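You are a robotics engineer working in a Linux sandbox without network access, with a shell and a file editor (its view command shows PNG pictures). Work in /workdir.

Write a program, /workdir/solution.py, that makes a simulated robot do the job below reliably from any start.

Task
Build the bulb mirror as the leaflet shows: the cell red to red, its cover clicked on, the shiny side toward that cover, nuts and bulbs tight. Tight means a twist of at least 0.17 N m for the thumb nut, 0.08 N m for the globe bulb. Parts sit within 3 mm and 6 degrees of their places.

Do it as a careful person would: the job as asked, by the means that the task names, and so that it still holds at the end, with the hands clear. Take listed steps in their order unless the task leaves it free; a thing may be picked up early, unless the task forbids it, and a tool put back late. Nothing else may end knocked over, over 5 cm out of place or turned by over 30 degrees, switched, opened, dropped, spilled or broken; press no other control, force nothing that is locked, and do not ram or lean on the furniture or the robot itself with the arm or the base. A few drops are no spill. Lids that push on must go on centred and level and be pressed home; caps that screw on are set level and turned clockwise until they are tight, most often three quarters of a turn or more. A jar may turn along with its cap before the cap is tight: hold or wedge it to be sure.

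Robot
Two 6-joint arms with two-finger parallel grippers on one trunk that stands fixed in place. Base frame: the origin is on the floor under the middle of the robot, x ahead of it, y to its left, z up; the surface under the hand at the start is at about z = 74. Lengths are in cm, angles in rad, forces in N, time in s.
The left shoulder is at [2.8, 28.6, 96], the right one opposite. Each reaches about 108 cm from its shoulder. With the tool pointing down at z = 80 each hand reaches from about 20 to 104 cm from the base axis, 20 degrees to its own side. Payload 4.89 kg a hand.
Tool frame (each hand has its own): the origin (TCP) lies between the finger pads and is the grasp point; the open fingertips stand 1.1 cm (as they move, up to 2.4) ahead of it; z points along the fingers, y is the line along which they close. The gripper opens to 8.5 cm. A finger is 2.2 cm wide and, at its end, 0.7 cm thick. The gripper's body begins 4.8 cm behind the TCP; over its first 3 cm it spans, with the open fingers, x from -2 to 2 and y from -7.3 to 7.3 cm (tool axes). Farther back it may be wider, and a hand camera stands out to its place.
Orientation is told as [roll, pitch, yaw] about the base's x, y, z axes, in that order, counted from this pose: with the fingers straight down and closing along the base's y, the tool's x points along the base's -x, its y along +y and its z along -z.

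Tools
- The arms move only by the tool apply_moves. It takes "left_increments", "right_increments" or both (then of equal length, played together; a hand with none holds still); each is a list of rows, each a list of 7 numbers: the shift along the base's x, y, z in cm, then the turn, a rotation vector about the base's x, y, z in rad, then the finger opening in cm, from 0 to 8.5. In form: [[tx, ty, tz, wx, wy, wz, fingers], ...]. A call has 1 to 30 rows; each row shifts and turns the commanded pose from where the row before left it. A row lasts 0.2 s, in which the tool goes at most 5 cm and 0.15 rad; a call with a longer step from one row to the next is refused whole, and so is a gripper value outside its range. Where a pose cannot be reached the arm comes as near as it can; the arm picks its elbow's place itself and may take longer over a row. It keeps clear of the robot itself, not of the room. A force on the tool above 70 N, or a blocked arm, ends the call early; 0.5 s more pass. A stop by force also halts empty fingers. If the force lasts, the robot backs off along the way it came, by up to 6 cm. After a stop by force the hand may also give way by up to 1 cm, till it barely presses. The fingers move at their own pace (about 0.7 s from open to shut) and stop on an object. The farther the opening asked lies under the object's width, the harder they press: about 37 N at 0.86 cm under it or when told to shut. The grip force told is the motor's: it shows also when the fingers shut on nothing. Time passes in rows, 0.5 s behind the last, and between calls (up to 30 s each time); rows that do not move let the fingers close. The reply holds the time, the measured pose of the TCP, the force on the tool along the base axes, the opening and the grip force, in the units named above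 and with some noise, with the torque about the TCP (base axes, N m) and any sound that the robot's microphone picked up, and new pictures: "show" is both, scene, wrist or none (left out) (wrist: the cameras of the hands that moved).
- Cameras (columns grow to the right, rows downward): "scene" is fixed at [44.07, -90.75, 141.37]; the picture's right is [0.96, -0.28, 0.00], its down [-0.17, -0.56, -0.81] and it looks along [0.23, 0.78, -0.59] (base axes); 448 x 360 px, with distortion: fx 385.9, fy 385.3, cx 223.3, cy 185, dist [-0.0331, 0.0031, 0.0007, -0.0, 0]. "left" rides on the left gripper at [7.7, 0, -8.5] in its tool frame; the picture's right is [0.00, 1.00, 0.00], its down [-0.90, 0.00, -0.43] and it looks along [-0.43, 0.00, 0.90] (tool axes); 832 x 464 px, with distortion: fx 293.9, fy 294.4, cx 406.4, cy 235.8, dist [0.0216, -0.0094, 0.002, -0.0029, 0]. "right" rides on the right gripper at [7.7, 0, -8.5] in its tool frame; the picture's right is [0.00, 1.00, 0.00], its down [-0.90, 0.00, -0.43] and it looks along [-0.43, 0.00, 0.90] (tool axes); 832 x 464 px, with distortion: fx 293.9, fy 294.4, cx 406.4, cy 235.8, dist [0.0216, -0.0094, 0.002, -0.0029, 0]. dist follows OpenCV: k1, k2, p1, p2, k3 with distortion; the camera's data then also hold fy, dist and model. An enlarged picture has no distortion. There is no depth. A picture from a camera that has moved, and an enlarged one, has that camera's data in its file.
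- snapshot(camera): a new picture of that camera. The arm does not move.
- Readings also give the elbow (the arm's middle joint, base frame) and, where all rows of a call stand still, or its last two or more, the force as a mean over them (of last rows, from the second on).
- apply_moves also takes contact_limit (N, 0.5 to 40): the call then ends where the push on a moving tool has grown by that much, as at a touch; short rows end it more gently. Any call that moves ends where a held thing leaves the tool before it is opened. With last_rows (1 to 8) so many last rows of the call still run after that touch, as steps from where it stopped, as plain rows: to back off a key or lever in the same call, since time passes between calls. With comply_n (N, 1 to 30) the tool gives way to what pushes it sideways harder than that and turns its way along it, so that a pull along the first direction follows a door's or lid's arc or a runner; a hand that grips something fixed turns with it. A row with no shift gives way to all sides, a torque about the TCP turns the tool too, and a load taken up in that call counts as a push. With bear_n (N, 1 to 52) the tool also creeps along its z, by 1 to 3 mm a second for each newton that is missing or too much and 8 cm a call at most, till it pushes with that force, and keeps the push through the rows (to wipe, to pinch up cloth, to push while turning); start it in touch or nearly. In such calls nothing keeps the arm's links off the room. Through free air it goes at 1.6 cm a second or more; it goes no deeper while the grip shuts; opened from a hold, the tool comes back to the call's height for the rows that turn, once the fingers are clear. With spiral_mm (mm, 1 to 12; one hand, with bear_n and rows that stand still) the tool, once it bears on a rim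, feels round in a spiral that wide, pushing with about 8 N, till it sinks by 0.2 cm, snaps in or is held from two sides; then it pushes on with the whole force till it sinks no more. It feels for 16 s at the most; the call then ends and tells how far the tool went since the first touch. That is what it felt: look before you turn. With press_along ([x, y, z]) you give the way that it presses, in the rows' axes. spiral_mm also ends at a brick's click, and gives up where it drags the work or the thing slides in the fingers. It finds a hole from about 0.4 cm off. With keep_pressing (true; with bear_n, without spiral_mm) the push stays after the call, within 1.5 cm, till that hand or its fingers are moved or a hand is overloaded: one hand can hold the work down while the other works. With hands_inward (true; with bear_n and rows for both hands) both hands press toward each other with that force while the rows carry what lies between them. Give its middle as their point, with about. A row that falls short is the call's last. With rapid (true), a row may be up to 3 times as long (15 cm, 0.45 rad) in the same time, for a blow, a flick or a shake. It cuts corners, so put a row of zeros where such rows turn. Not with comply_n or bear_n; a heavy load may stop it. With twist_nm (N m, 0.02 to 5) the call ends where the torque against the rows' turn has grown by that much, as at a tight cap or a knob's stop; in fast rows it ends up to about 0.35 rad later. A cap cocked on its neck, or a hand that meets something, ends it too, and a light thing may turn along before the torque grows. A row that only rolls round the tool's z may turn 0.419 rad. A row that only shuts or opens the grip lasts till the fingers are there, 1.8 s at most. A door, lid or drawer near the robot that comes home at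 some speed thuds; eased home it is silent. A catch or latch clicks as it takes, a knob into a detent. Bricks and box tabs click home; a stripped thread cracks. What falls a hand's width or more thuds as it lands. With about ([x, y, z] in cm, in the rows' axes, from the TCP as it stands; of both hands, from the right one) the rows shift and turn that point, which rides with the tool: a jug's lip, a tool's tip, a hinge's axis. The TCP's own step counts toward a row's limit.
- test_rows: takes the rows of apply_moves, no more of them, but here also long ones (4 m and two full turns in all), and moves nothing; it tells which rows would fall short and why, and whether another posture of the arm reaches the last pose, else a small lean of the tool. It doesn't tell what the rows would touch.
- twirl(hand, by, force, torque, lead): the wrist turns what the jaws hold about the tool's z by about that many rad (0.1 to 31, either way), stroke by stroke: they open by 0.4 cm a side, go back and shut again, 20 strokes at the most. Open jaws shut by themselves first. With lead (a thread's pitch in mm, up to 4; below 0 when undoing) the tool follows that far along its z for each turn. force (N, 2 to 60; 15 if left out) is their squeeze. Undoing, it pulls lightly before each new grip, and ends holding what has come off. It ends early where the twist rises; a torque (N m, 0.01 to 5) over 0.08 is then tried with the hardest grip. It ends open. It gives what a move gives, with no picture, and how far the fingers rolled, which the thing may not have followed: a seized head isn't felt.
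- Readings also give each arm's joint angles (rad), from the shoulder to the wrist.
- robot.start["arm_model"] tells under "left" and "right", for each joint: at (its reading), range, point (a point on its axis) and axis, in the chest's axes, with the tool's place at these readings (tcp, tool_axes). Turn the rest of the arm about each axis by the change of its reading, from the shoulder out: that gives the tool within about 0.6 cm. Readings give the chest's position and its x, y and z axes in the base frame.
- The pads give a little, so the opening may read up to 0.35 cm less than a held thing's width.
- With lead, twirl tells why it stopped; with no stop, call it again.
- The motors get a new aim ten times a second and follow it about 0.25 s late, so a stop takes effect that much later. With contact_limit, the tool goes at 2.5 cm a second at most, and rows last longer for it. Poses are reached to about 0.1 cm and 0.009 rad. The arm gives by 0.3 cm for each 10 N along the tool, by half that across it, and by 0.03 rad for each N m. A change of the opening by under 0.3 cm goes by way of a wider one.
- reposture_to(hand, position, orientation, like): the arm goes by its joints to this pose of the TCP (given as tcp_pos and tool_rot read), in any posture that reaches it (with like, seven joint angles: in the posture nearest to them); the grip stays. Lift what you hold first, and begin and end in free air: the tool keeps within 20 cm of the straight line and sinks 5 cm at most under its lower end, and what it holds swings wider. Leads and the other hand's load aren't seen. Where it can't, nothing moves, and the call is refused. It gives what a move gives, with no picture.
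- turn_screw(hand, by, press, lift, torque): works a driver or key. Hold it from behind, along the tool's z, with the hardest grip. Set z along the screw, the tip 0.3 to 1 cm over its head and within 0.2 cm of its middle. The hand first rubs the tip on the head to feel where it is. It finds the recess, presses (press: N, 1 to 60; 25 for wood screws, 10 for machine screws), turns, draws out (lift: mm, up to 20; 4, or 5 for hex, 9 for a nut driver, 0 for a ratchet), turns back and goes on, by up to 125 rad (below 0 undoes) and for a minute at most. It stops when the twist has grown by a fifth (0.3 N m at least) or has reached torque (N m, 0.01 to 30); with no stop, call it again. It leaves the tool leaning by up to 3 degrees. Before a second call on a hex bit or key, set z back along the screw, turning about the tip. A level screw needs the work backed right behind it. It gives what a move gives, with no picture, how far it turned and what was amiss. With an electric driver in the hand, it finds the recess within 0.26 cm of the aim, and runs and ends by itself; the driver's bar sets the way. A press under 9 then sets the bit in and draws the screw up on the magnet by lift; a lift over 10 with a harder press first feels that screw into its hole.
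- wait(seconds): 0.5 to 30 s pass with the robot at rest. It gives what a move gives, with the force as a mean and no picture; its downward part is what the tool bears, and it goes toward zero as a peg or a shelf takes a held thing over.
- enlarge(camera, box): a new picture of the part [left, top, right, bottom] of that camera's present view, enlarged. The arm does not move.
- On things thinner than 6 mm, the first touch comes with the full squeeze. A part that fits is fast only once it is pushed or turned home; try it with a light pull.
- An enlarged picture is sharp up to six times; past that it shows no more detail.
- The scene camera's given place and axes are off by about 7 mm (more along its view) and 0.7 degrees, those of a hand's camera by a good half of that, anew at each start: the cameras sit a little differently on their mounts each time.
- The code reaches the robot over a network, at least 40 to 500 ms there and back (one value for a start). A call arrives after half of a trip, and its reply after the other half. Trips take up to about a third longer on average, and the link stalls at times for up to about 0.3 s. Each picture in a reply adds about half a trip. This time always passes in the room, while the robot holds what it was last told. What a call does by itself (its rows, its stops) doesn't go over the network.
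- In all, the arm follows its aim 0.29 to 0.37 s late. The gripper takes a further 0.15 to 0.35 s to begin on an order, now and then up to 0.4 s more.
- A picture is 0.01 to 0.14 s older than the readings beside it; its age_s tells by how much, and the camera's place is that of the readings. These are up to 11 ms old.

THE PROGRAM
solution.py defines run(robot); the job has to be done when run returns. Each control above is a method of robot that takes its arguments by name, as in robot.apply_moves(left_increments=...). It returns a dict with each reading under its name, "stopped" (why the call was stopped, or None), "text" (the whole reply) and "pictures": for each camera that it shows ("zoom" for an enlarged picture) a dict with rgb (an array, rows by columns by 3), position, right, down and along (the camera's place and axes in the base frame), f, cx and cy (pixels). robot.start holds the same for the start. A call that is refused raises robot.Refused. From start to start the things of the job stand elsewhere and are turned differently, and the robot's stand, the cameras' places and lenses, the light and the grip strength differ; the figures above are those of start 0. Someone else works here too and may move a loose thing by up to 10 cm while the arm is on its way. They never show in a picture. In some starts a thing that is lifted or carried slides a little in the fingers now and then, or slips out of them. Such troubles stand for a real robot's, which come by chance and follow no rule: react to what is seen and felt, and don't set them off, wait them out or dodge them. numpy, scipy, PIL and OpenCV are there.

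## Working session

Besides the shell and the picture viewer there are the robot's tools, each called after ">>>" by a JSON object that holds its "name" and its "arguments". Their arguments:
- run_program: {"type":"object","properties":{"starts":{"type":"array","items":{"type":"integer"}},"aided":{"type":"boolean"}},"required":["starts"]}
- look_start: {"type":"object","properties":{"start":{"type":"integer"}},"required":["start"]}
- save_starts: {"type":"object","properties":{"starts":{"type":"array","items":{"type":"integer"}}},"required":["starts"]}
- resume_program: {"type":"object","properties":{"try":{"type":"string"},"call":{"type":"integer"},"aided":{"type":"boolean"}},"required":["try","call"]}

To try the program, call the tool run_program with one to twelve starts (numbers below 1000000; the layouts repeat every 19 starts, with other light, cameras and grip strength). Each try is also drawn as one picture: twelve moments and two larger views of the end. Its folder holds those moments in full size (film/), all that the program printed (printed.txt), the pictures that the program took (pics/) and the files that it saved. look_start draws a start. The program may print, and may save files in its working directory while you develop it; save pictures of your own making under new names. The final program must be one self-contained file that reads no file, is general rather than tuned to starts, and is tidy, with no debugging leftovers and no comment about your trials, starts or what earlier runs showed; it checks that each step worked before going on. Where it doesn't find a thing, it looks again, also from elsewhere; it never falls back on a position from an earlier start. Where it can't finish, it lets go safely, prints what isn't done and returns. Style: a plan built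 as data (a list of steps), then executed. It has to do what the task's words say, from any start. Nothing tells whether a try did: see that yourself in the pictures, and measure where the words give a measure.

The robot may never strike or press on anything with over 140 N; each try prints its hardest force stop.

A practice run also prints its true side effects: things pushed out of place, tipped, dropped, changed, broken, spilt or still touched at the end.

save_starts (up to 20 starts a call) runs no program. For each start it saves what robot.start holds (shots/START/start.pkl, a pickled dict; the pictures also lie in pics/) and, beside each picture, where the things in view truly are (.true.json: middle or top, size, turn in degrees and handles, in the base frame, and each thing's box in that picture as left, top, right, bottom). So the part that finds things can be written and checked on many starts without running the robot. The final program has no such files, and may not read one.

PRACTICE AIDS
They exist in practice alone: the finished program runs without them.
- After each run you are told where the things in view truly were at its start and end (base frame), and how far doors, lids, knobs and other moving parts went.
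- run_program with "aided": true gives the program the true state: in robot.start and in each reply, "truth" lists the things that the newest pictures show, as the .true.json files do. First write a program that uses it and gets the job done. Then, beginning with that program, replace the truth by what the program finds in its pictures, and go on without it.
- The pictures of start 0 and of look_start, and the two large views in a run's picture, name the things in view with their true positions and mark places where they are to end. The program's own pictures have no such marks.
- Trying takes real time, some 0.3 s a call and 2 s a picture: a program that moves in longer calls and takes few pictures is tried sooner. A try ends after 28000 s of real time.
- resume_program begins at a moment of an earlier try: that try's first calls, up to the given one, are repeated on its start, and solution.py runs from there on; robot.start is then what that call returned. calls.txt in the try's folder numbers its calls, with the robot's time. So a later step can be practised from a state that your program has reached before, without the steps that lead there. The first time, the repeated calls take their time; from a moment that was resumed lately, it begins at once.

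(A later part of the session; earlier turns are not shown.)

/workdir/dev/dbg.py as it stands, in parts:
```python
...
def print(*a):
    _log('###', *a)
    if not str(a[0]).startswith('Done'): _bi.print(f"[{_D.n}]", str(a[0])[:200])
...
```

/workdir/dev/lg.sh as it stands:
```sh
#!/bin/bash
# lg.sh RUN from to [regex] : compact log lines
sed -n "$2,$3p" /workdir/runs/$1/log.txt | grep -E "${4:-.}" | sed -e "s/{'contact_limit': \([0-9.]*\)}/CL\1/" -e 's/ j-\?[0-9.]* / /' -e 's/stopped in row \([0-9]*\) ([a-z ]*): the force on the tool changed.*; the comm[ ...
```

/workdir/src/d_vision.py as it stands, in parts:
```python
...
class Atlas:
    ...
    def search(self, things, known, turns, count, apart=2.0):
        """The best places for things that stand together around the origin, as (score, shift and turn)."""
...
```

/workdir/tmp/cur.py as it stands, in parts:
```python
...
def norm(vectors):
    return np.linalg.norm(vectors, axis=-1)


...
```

```bash
cd /workdir; dev/lg.sh 026_start60 945 1000 . 200 | grep -v "part rel" | cut -c1-200
```

```text
604 t1382 r 16r  [53.66,-3.52,93.73] e0.18/0.008 F[-0.9,0.1,-0.5] M[0.03,-0.01,0.02] w3.66/0.1 run_down>regrip>roll  
605 r enlarge [263,161,597,329] run_down>regrip>look
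  FIT246 foot 1v e0.69(374) c0.64 moved 0.24/2.1 at [54.97 -8.68 82.15] yaw 81.7 tilt 0.0 TRUE d[-0.17 -0.12  0.05] yaw 82.0 tilt 0 check_foot>follow_foot>fit
606 t1385 r 2r CL5 [53.78,-3.23,93.86] e0.04/0.010 F[0.2,0.2,0.7] M[0.01,0.03,-0.03] w3.66/0.0 screw>run_down>regrip  
607 t1387 r 3r  [53.8,-3.32,93.86] e0.09/0.006 F[-0.1,-4.6,0.1] M[-0.04,0.03,-0.02] w2.77/7.5 regrip>pinch>grip  
608 t1394 r 30r {'twist_nm': 0.055} [53.62,-3.08,93.55] e0.26/0.006 F[-2.0,6.1,-0.1] M[0.07,0.01,0.02] w2.77/7.7 screw>run_down>roll  
609 t1397 r 3r  [53.61,-3.07,93.55] e0.15/0.005 F[0.7,-0.3,0.1] M[-0.03,0.0,0.0] w3.64/0.1 run_down>regrip>grip  
610 t1401 r 16r  [53.7,-3.27,93.56] e0.14/0.006 F[-0.1,0.0,-0.5] M[0.01,0.02,-0.01] w3.64/0.1 run_down>regrip>roll  
611 r enlarge [262,158,594,328] run_down>regrip>look
  FIT247 foot 1v e0.66(377) c0.60 moved 0.26/1.3 at [54.76 -8.5  82.16] yaw 80.4 tilt 0.0 TRUE d[-0.26 -0.1   0.04] yaw 80.0 tilt 0 check_foot>follow_foot>fit
612 t1404 r 2r CL5 [53.67,-3.14,93.66] e0.11/0.005 F[-0.9,0.7,0.3] M[-0.01,0.0,-0.03] w3.64/0.1 screw>run_down>regrip  
613 t1406 r 2r  [53.74,-2.95,93.59] e0.12/0.005 F[-0.5,-0.2,-0.7] M[-0.01,-0.01,0.02] w3.64/0.0 screw>run_down>regrip  
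614 t1407 r 3r  [53.78,-3.1,93.63] e0.14/0.005 F[-0.9,-3.7,0.2] M[-0.13,-0.03,0.02] w2.75/7.7 regrip>pinch>grip  
615 t1411 r 30r {'twist_nm': 0.055} [53.53,-3.19,93.6] e0.33/1.892 F[-2.5,0.8,-0.3] M[0.05,-0.06,-0.02] w2.75/8.0 screw>run_down>roll STOP 8  the torque grew by the  
616 t1412 r 3r  [53.59,-3.26,93.56] e0.10/0.011 F[-0.4,0.3,0.2] M[0.0,0.02,0.0] w3.63/0.1 tighten>regrip>grip  
617 t1414 r 5r  [53.61,-3.26,93.57] e0.07/0.015 F[0.4,0.4,-0.1] M[0.01,0.0,0.01] w3.67/0.1 tighten>regrip>roll  
618 r enlarge [258,153,587,328] tighten>regrip>look
  FIT248 foot 1v e0.54(365) c0.56 moved 0.22/0.0 at [54.76 -8.28 82.16] yaw 80.4 tilt 0.0 TRUE d[-0.56 -0.02  0.04] yaw 78.0 tilt 0 check_foot>follow_foot>fit
619 t1418 l 3r  [47.92,42.07,107.97] e0.11/0.008 F[-0.1,0.3,1.0] M[0.0,0.0,-0.01] w8.54/0.1 park>leave>follow  
620 t1422 r 14r  [47.83,-42.12,107.96] e0.21/0.015 F[-0.9,0.4,0.5] M[0.03,0.02,-0.02] w3.66/0.1 park>leave>follow  
621 t1424 l 5r  [41.18,44.17,112.05] e0.25/0.013 F[-0.4,0.9,0.2] M[0.01,0.01,-0.01] w8.54/0.0 overview>travel>follow  
622 l snapshot  survey>overview>glance
623 t1426 r 3r  [47.84,-42.11,107.96] e0.01/0.017 F[-0.4,0.4,0.4] M[0.01,-0.04,0.0] w8.51/0.1 survey>overview>grip  
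624 t1431 r 21r  [41.16,-9.8,112.06] e0.26/0.015 F[0.5,-0.6,0.1] M[0.03,-0.01,0.04] w8.51/0.1 overview>travel>follow  
625 r snapshot  survey>overview>glance
626 t1434 l 8r  [66.83,43.87,111.89] e0.24/0.015 F[0.5,0.1,0.2] M[0.02,-0.01,-0.01] w8.54/0.1 overview>travel>follow  
627 l snapshot  survey>overview>glance
628 t1437 r 8r  [66.96,-9.8,111.8] e0.29/0.010 F[1.0,-0.2,0.6] M[-0.02,-0.01,0.0] w8.51/0.0 overview>travel>follow  
629 r snapshot  survey>overview>glance
630 t1440 r 10r  [67.16,-43.97,112.08] e0.18/0.011 F[0.2,-0.2,0.1] M[0.02,0.0,0.02] w8.51/0.0 overview>travel>follow  
631 r snapshot  survey>overview>glance
632 t1444 l 10r  [67.0,9.8,111.89] e0.23/0.011 F[0.8,-0.1,-0.9] M[0.01,0.0,0.01] w8.54/0.1 overview>travel>follow  
633 l snapshot  survey>overview>glance
634 t1447 r 8r  [40.75,-44.23,112.08] e0.35/0.017 F[-0.6,0.2,-0.5] M[0.02,-0.03,-0.01] w8.51/0.0 overview>travel>follow  
635 r snapshot  survey>overview>glance
636 t1450 l 8r  [40.98,9.87,111.89] e0.17/0.007 F[0.5,-0.7,-0.2] M[0.02,-0.02,0.01] w8.54/0.1 overview>travel>follow  
637 l snapshot  survey>overview>glance
  SURVEY249 11s
     leaflet at [80.89 -5.06 83.01] yaw -91.9 tilt 29.9
     bulb tray at [ 48.55 -35.92  75.  ] yaw -90.1 tilt 0.0 TRUE d[-0.05 -0.08  0.  ] yaw -90.0 tilt 0
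     frame tray at [49.35 22.21 75.75] yaw -97.4 tilt 0.0 TRUE d[-0.05 -0.11 -0.05] yaw -98.0 tilt 0
     foot at [54.33 -8.28 82.15] yaw 78.3 tilt 0.0 TRUE d[-0.13 -0.02  0.05] yaw 78.0 tilt 0
     cell at [56.68 -8.76 77.27] yaw 54.0 tilt 90.0 TRUE d[-0.08 -0.04  0.03] yaw 79.0 tilt 11
     cover at [56.68 -8.76 77.49] yaw 78.3 tilt 0.0 TRUE d[-0.08 -0.04  0.01] yaw -102.0 tilt 0
     post at [54.35  1.73 81.7 ] yaw -101.7 tilt 0.0 TRUE d[-0.05 -0.03 -0.  ] yaw -101.0 tilt 0
     post at [ 50.38 -17.47  81.7 ] yaw 78.3 tilt 0.0 TRUE d[-0.08 -0.03  0.  ] yaw 77.0 tilt 0
     panel at [52.37 -7.87 81.65] yaw 78.3 tilt 0.0 TRUE d[ 0.03 -0.03 -0.05] yaw 78.0 tilt 0
     light bar at [52.37 -7.87 88.8 ] yaw 78.3 tilt 0.0 TRUE d[-0.07 -0.13  0.  ] yaw 78.0 tilt 0
     nut at [54.39  1.92 89.6 ] yaw 78.3 tilt 0.0 TRUE d[-0.09 -0.02 -0.  ] yaw 10.0 tilt 0
     nut at [ 50.34 -17.66  89.6 ] yaw 78.3 tilt 0.0 TRUE d[-0.14 -0.04  0.  ] yaw 177.0 tilt 0
     bulb at [52.37 -7.87 91.37] yaw 78.3 tilt 0.0 TRUE d[-0.07 -0.13 -0.07] yaw -154.0 tilt 0
     bulb at [ 78.12 -35.64  76.36] yaw 0.0 tilt 0.0 TRUE d[-0.12 -0.26 -0.16] yaw 173.0 tilt 0
     bulb at [ 79.33 -36.37  74.98] yaw -21.2 tilt 74.8 TRUE d[-1.33  0.47  1.22] yaw 173.0 tilt 0
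### At the second bulb: the foot was not where it had been.
638 r enlarge [255,320,393,397] choose_part>inspect>look
### The bulb is looked for anew.
```

```bash
cd /workdir; dev/lg.sh 026_start57 208 325 'FIT|IN|###|STOP|part rel|GRASP' 180
```

```text
  FIT58 post 2v e0.97(310) c0.99 moved 0.11/0.6 at [69.33 15.72 80.  ] yaw 175.5 tilt 0.1 TRUE d[ 0.07 -0.12 -0.  ] yaw 176.0 tilt 0 take_hold>refine>fit
  FIT59 post 2v e0.97(310) c0.99 moved 0.11/0.6 at [69.33 15.72 80.  ] yaw 175.5 tilt 0.1 TRUE d[ 0.07 -0.12 -0.  ] yaw 176.0 tilt 0 take_hold>refine>fit
  FIT60 post 2v e0.70(283) c0.94 moved 0.08/0.2 at [ 81.37 -16.48  98.74] yaw 98.5 tilt 0.4 TRUE d[-0.07 -0.12 -0.04] yaw 99.0 tilt 0 measure_load>find_load>fit
  FIT61 post 2v e0.83(288) c0.92 moved 0.40/1.1 at [ 81.29 -16.16  98.95] yaw 98.4 tilt 0.9 TRUE d[ 0.01 -0.44 -0.25] yaw 99.0 tilt 0 measure_load>find_load>fit
  FIT62 foot 4v e0.80(513) c0.96 moved 0.10/0.2 at [78.2  -7.03 82.17] yaw -81.7 tilt 0.1 TRUE d[-0.   -0.07  0.03] yaw -82.0 tilt 0 check_foot>follow_foot>fit
  IN post at [ 81.65 -16.47  97.07] yaw 98.0 tilt 0.2 TRUE d[ 0.05 -0.43 -0.17] yaw 98.0 tilt 1
138 t343 r 8r CL5 [81.64,-16.76,100.71] e0.82/0.005 F[-0.3,0.2,1.4] M[-0.02,-0.01,-0.03] w2.0/33.3 insert>feel_in STOP 5  the force on the tool c 
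    part rel [10.03  2.05 16.52]
141 t348 r 8r CL5 [81.66,-16.74,100.69] e0.80/0.000 F[-0.9,-0.2,0.3] M[-0.01,0.01,-0.01] w2.0/33.1 insert>feel_in STOP 5  the force on the tool c 
    part rel [10.01  2.07 16.5 ]
144 t352 r 8r CL5 [81.71,-16.82,100.73] e0.85/0.000 F[-0.2,-0.5,1.1] M[-0.02,0.01,0.04] w2.0/32.6 insert>feel_in STOP 5  the force on the tool c 
    part rel [10.1   2.11 16.54]
147 t357 r 8r CL5 [81.61,-16.53,100.5] e0.59/0.007 F[-1.1,1.4,0.3] M[0.18,0.05,0.0] w2.0/32.6 insert>feel_in STOP 6  the force on the tool c 
    part rel [ 9.72  2.06 16.32]
151 t363 r 8r CL5 [81.56,-16.75,100.7] e0.82/0.007 F[0.8,0.8,-1.0] M[-0.01,0.01,0.01] w2.0/33.0 insert>feel_in STOP 5  the force on the tool c 
    part rel [10.04  1.93 16.51]
  IN -> False rel [ 0.02 -0.14 14.71]
### The post stopped 14.7 cm short of its seat.
  FIT63 post 2v e0.77(289) c0.96 moved 0.06/0.2 at [ 81.54 -16.46  98.72] yaw 97.9 tilt 0.2 TRUE d[ 0.06 -0.44 -0.22] yaw 98.0 tilt 1 measure_load>find_load>fit
  FIT64 post 2v e0.85(286) c0.96 moved 0.05/0.1 at [ 81.55 -16.5   98.66] yaw 97.9 tilt 0.3 TRUE d[ 0.05 -0.4  -0.16] yaw 98.0 tilt 1 measure_load>find_load>fit
  FIT65 foot 4v e0.76(518) c0.96 moved 0.03/0.1 at [78.22 -7.05 82.17] yaw -81.6 tilt 0.1 TRUE d[-0.02 -0.05  0.03] yaw -82.0 tilt 0 check_foot>follow_foot>fit
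  IN post at [ 81.66 -16.44  97.07] yaw 98.8 tilt 0.4 TRUE d[ 0.04 -0.36 -0.17] yaw 99.0 tilt 1
166 t386 r 8r CL5 [81.63,-16.64,100.7] e0.83/0.010 F[-0.7,-1.4,0.0] M[-0.01,-0.03,0.03] w2.0/32.9 insert>feel_in STOP 5  the force on the tool c 
    part rel [10.03  2.   16.51]
170 t392 r 8r CL5 [81.74,-16.8,100.7] e0.81/0.006 F[0.8,0.2,0.5] M[0.04,0.0,0.0] w2.0/32.7 insert>feel_in STOP 5  the force on the tool c 
    part rel [10.08  2.11 16.51]
173 t397 r 8r CL5 [81.68,-16.48,100.43] e0.56/0.005 F[-1.6,1.1,-0.9] M[0.11,0.1,0.02] w2.0/32.8 insert>feel_in STOP 7  the force on the tool c 
    part rel [ 9.71  2.07 16.24]
177 t404 r 8r CL5 [81.47,-16.54,100.53] e0.64/0.003 F[-0.1,1.2,0.6] M[0.08,0.02,0.0] w2.0/32.8 insert>feel_in STOP 7  the force on the tool c 
    part rel [ 9.78  1.86 16.34]
180 t408 r 8r CL5 [81.56,-16.8,100.7] e0.81/0.004 F[-0.1,-0.2,1.1] M[0.0,-0.01,0.02] w2.0/31.9 insert>feel_in STOP 5  the force on the tool c 
    part rel [10.09  1.92 16.51]
  IN -> False rel [ 0.18 -0.06 14.7 ]
### The post stopped 14.7 cm short of its seat.
  FIT66 post 2v e0.67(264) c0.99 moved 0.10/0.5 at [ 81.63 -16.61  98.77] yaw 98.2 tilt 0.4 TRUE d[-0.03 -0.39 -0.27] yaw 99.0 tilt 1 measure_load>find_load>fit
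  FIT67 post 2v e0.92(223) c0.99 moved 0.51/0.8 at [ 81.72 -17.03  98.38] yaw 98.3 tilt 0.7 TRUE d[-0.12  0.03  0.12] yaw 99.0 tilt 1 measure_load>find_load>fit
  FIT68 post 2v e0.93(223) c0.99 moved 0.01/0.1 at [ 81.72 -17.03  98.38] yaw 98.4 tilt 0.6 TRUE d[-0.12  0.03  0.12] yaw 99.0 tilt 1 measure_load>find_load>fit
  FIT69 foot 4v e0.89(526) c0.99 moved 0.07/0.2 at [78.23 -7.11 82.1 ] yaw -81.7 tilt 0.1 TRUE d[-0.03  0.01  0.1 ] yaw -82.0 tilt 0 check_foot>follow_foot>fit
  IN post at [ 81.71 -16.45  97.14] yaw 98.4 tilt 0.4 TRUE d[-0.11  0.05  0.16] yaw 99.0 tilt 0
    part rel [ 9.99  1.95 15.76]
  IN -> True rel [-0.01 -0.05 13.56]
    part rel [10.07  2.02  2.7 ]
200 t448 r 10r CL5 [81.5,-16.46,86.58] e0.39/0.005 F[-0.5,0.2,0.4] M[0.03,0.01,0.0] w2.0/33.1 insert>press_home STOP 10 the force on the tool c 
    part rel [10.05  1.98  2.08]
```

```bash
cd /workdir/dev; export OMP_NUM_THREADS=1 OPENBLAS_NUM_THREADS=1; python und.py 026_start57 60 61 68; grep "FIT[0-9]* foot" ../runs/026_start60/log.txt | sed -e 's/.*FIT\([0-9]*\) foot \([0-9]*v e[0-9.]*\).*at \(\[[^]]*\]\) yaw \([-0-9.]*\).*TRUE d\(\[[^]]*\]\) yaw \([-0-9.]*\).*/\1 \2 \3 \4 \5 \6/' | awk 'NR%2==0'
```

```text
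45 2v e0.92 [ 56.18 -10.23  82.18] 94.3 [-0.08 -0.07  0.02] 94.0
69 3v e0.97 [ 56.14 -10.22  82.17] 94.3 [-0.04 -0.08  0.03] 94.0
80 3v e0.93 [ 56.14 -10.24  82.2 ] 94.4 [-0.04 -0.06 -0.  ] 94.0
90 4v e0.83 [ 56.21 -10.26  82.18] 94.3 [-0.11 -0.04  0.02] 94.0
101 4v e0.89 [ 56.24 -10.21  82.12] 94.4 [-0.14 -0.09  0.08] 94.0
111 4v e0.85 [ 56.2  -10.23  82.19] 94.2 [-0.1  -0.07  0.01] 94.0
149 2v e0.84 [ 56.21 -10.29  82.13] 94.5 [-0.11 -0.01  0.07] 94.0
152 1v e0.78 [ 56.35 -10.13  82.17] 94.6 [-0.25 -0.17  0.03] 94.0
154 1v e0.81 [55.92 -9.79 82.17] 91.2 [-0.22 -0.11  0.03] 91.0
156 1v e0.77 [55.42 -9.46 82.16] 87.0 [-0.22 -0.14  0.04] 87.0
158 1v e0.76 [55.36 -9.3  82.15] 86.0 [-0.26 -0.1   0.05] 86.0
196 2v e0.80 [55.06 -9.28 82.18] 84.9 [-0.06 -0.02  0.02] 85.0
199 1v e0.73 [55.13 -9.29 82.14] 84.4 [-0.23 -0.01  0.06] 85.0
201 1v e0.83 [55.27 -9.31 82.14] 85.1 [-0.17  0.01  0.06] 85.0
203 1v e0.85 [55.34 -9.17 82.16] 85.2 [-0.24 -0.03  0.04] 85.0
205 1v e0.68 [55.2  -9.07 82.15] 85.8 [ 0.   -0.13  0.05] 86.0
207 2v e0.85 [55.3  -9.15 82.16] 85.6 [-0.1  -0.05  0.04] 86.0
219 2v e0.86 [55.28 -9.12 82.14] 85.4 [-0.08  0.02  0.06] 85.0
222 1v e0.87 [55.23 -9.12 82.16] 85.2 [-0.03  0.02  0.04] 85.0
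224 1v e0.89 [55.21 -9.12 82.16] 85.2 [-0.01  0.02  0.04] 85.0
226 2v e0.91 [55.25 -9.12 82.16] 85.3 [-0.05  0.02  0.04] 85.0
242 2v e0.87 [55.28 -9.09 82.15] 85.3 [-0.08 -0.01  0.05] 85.0
245 1v e0.71 [55.16 -8.86 82.15] 83.8 [-0.26 -0.04  0.05] 84.0
247 1v e0.66 [54.76 -8.5  82.16] 80.4 [-0.26 -0.1   0.04] 80.0
254 2v e0.82 [54.33 -8.37 82.16] 78.3 [-0.13  0.07  0.04] 78.0
257 1v e0.68 [54.45 -8.26 82.15] 78.1 [-0.25 -0.04  0.05] 78.0
272 2v e0.84 [54.34 -8.33 82.1 ] 78.1 [-0.14  0.03  0.1 ] 78.0
275 1v e0.74 [54.36 -8.28 82.13] 78.2 [-0.16 -0.02  0.07] 78.0
277 1v e0.69 [54.38 -8.25 82.13] 78.2 [-0.18 -0.05  0.07] 78.0
279 1v e0.69 [54.32 -8.16 82.13] 77.6 [-0.12 -0.04  0.07] 78.0
```

View /workdir/tmp/a.png

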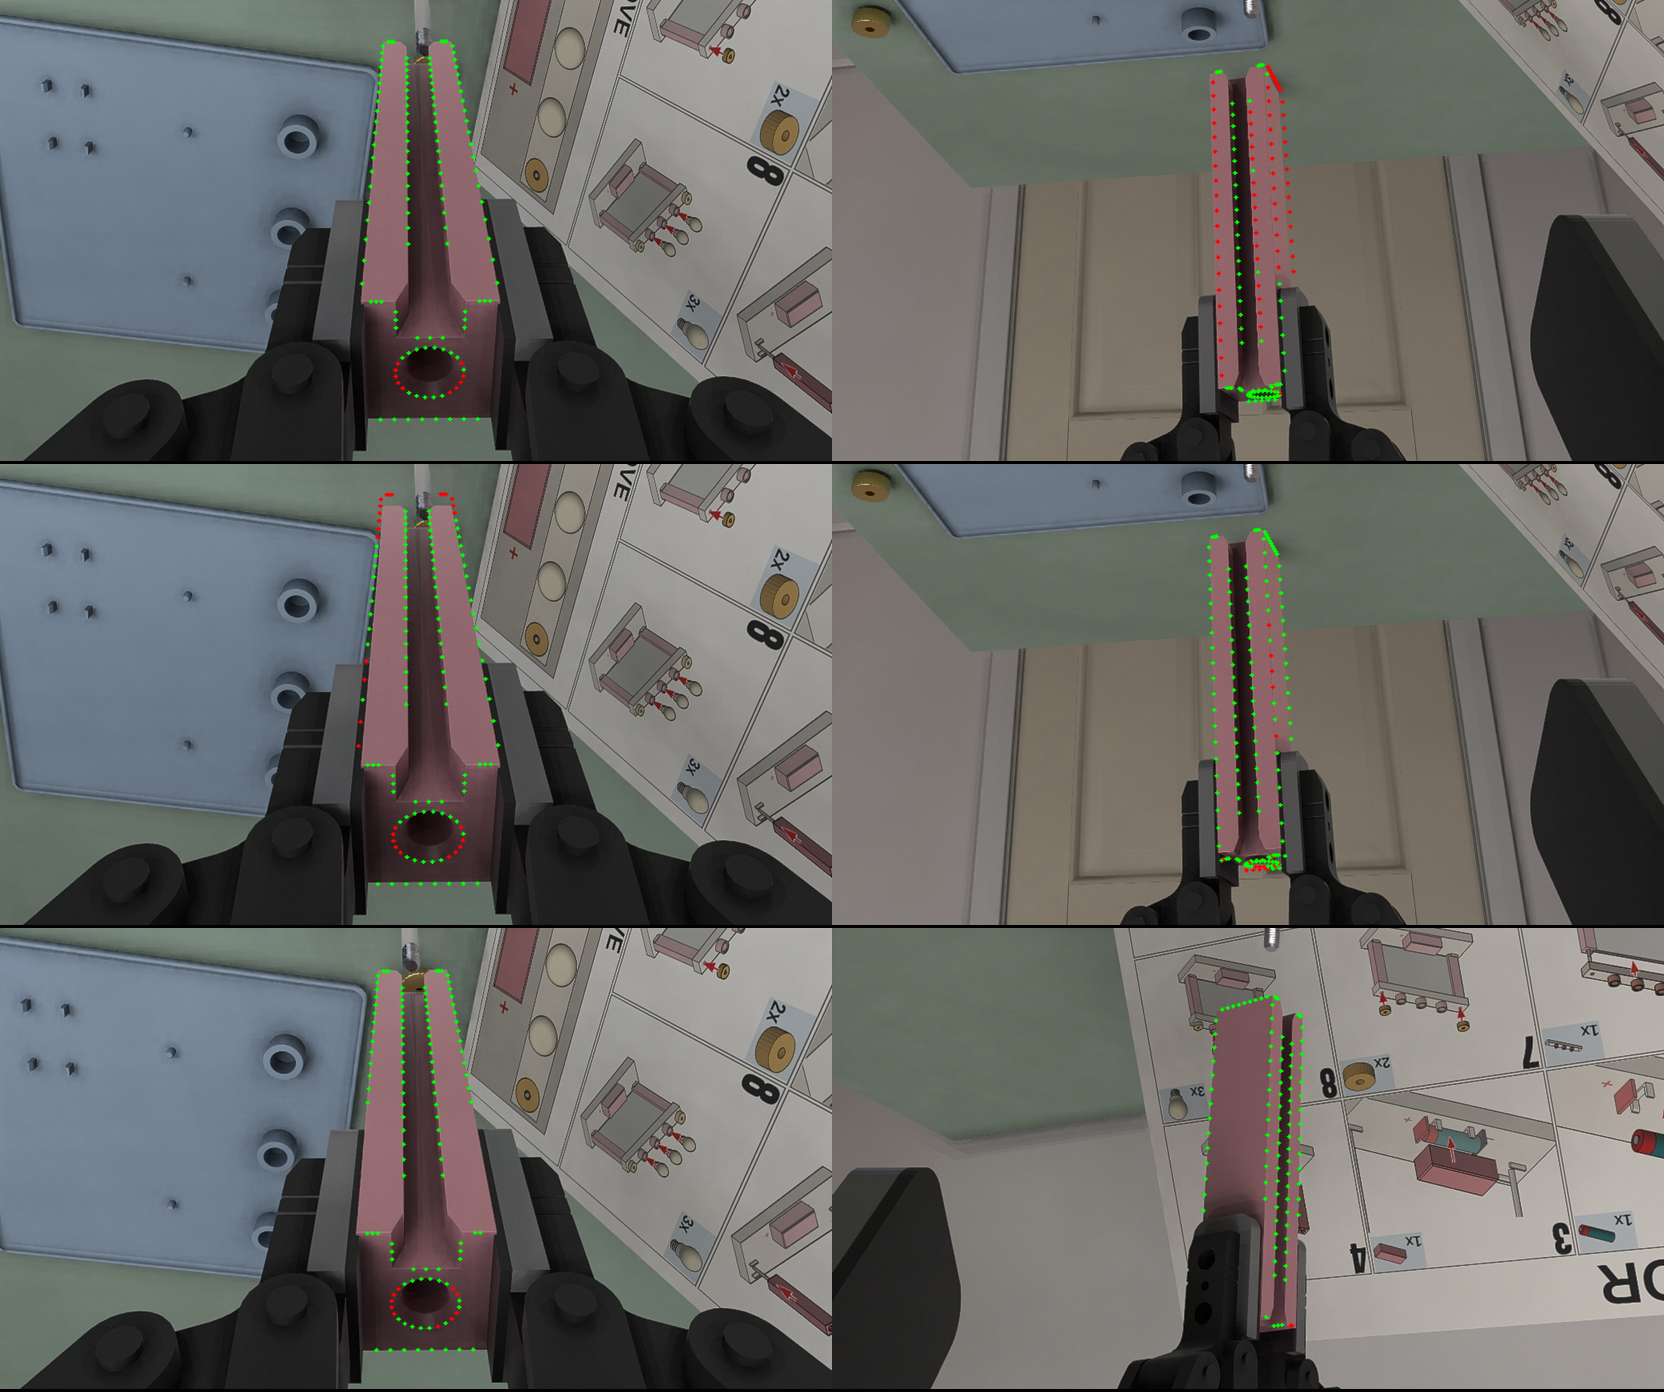

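```bash
cd /workdir/dev; cat > st_foot.py <<'E'
import re,sys,glob,numpy as np
np.set_printoptions(precision=2,suppress=True)
for f in sorted(sum((glob.glob(f'/workdir/runs/{p}/log.txt') for p in sys.argv[1:]),[])):
    one,many,tr,es=[],[],[],[]
    for l in open(f):
        m=re.search(r'FIT\d+ foot (\d+)v e([\d.]+).* at \[(.*?)\] yaw (\S+).*TRUE d\[(.*?)\] yaw (\S+)',l)
        if m:
            a,d=(np.array(m[k].split(),float)[:2] for k in (3,5)); (one if m[1]=='1' else many).append(d); tr.append(np.r_[a+d,float(m[6])])
            if m[1]=='1': es.append(float(m[2]))
    if one: 
        one,many=np.array(one),np.array(many)
        print(f.split('/')[-2],'1v',len(one),np.median(np.linalg.norm(one,axis=1)).round(2),np.linalg.norm(one,axis=1).max().round(2),'emin',min(es),'multi',np.median(np.linalg.norm(many,axis=1)).round(2),np.linalg.norm(many,axis=1).max().round(2),'walk',np.linalg.norm((tr[-1]-tr[0])[:2]).round(1),(tr[-1]-tr[0])[2])
E
python st_foot.py '025*' '026*'
```

```text
025_start45 1v 31 0.04 0.12 emin 0.79 multi 0.05 0.12 walk 0.1 1.0
025_start47 1v 16 0.08 0.14 emin 0.75 multi 0.05 0.11 walk 0.2 0.0
025_start48 1v 31 0.09 0.15 emin 0.78 multi 0.12 0.16 walk 0.2 0.0
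025_start49 1v 31 0.04 0.08 emin 0.81 multi 0.03 0.11 walk 0.1 0.0
025_start50 1v 31 0.05 0.14 emin 0.81 multi 0.11 0.17 walk 0.1 0.0
025_start51 1v 31 0.12 0.19 emin 0.71 multi 0.07 0.16 walk 0.2 -1.0
026_start52 1v 31 0.1 0.18 emin 0.73 multi 0.08 0.14 walk 0.4 -1.0
026_start53 1v 31 0.11 0.17 emin 0.85 multi 0.09 0.17 walk 1.1 -5.0
026_start54 1v 31 0.05 0.09 emin 0.91 multi 0.08 0.1 walk 0.3 0.0
026_start55 1v 31 0.1 0.18 emin 0.89 multi 0.06 0.15 walk 0.4 0.0
026_start57 1v 31 0.05 0.13 emin 0.76 multi 0.07 0.18 walk 0.1 -1.0
026_start58 1v 31 0.08 0.17 emin 0.78 multi 0.09 0.19 walk 0.5 -1.0
026_start59 1v 31 0.09 0.21 emin 0.69 multi 0.06 0.1 walk 0.1 0.0
026_start60 1v 33 0.21 0.56 emin 0.54 multi 0.11 0.18 walk 2.8 -16.0
026_start61 1v 31 0.08 0.14 emin 0.63 multi 0.08 0.15 walk 0.0 1.0
026_start62 1v 31 0.05 0.18 emin 0.7 multi 0.07 0.15 walk 0.3 2.0
026_start66 1v 31 0.09 0.16 emin 0.85 multi 0.07 0.13 walk 0.2 0.0
```

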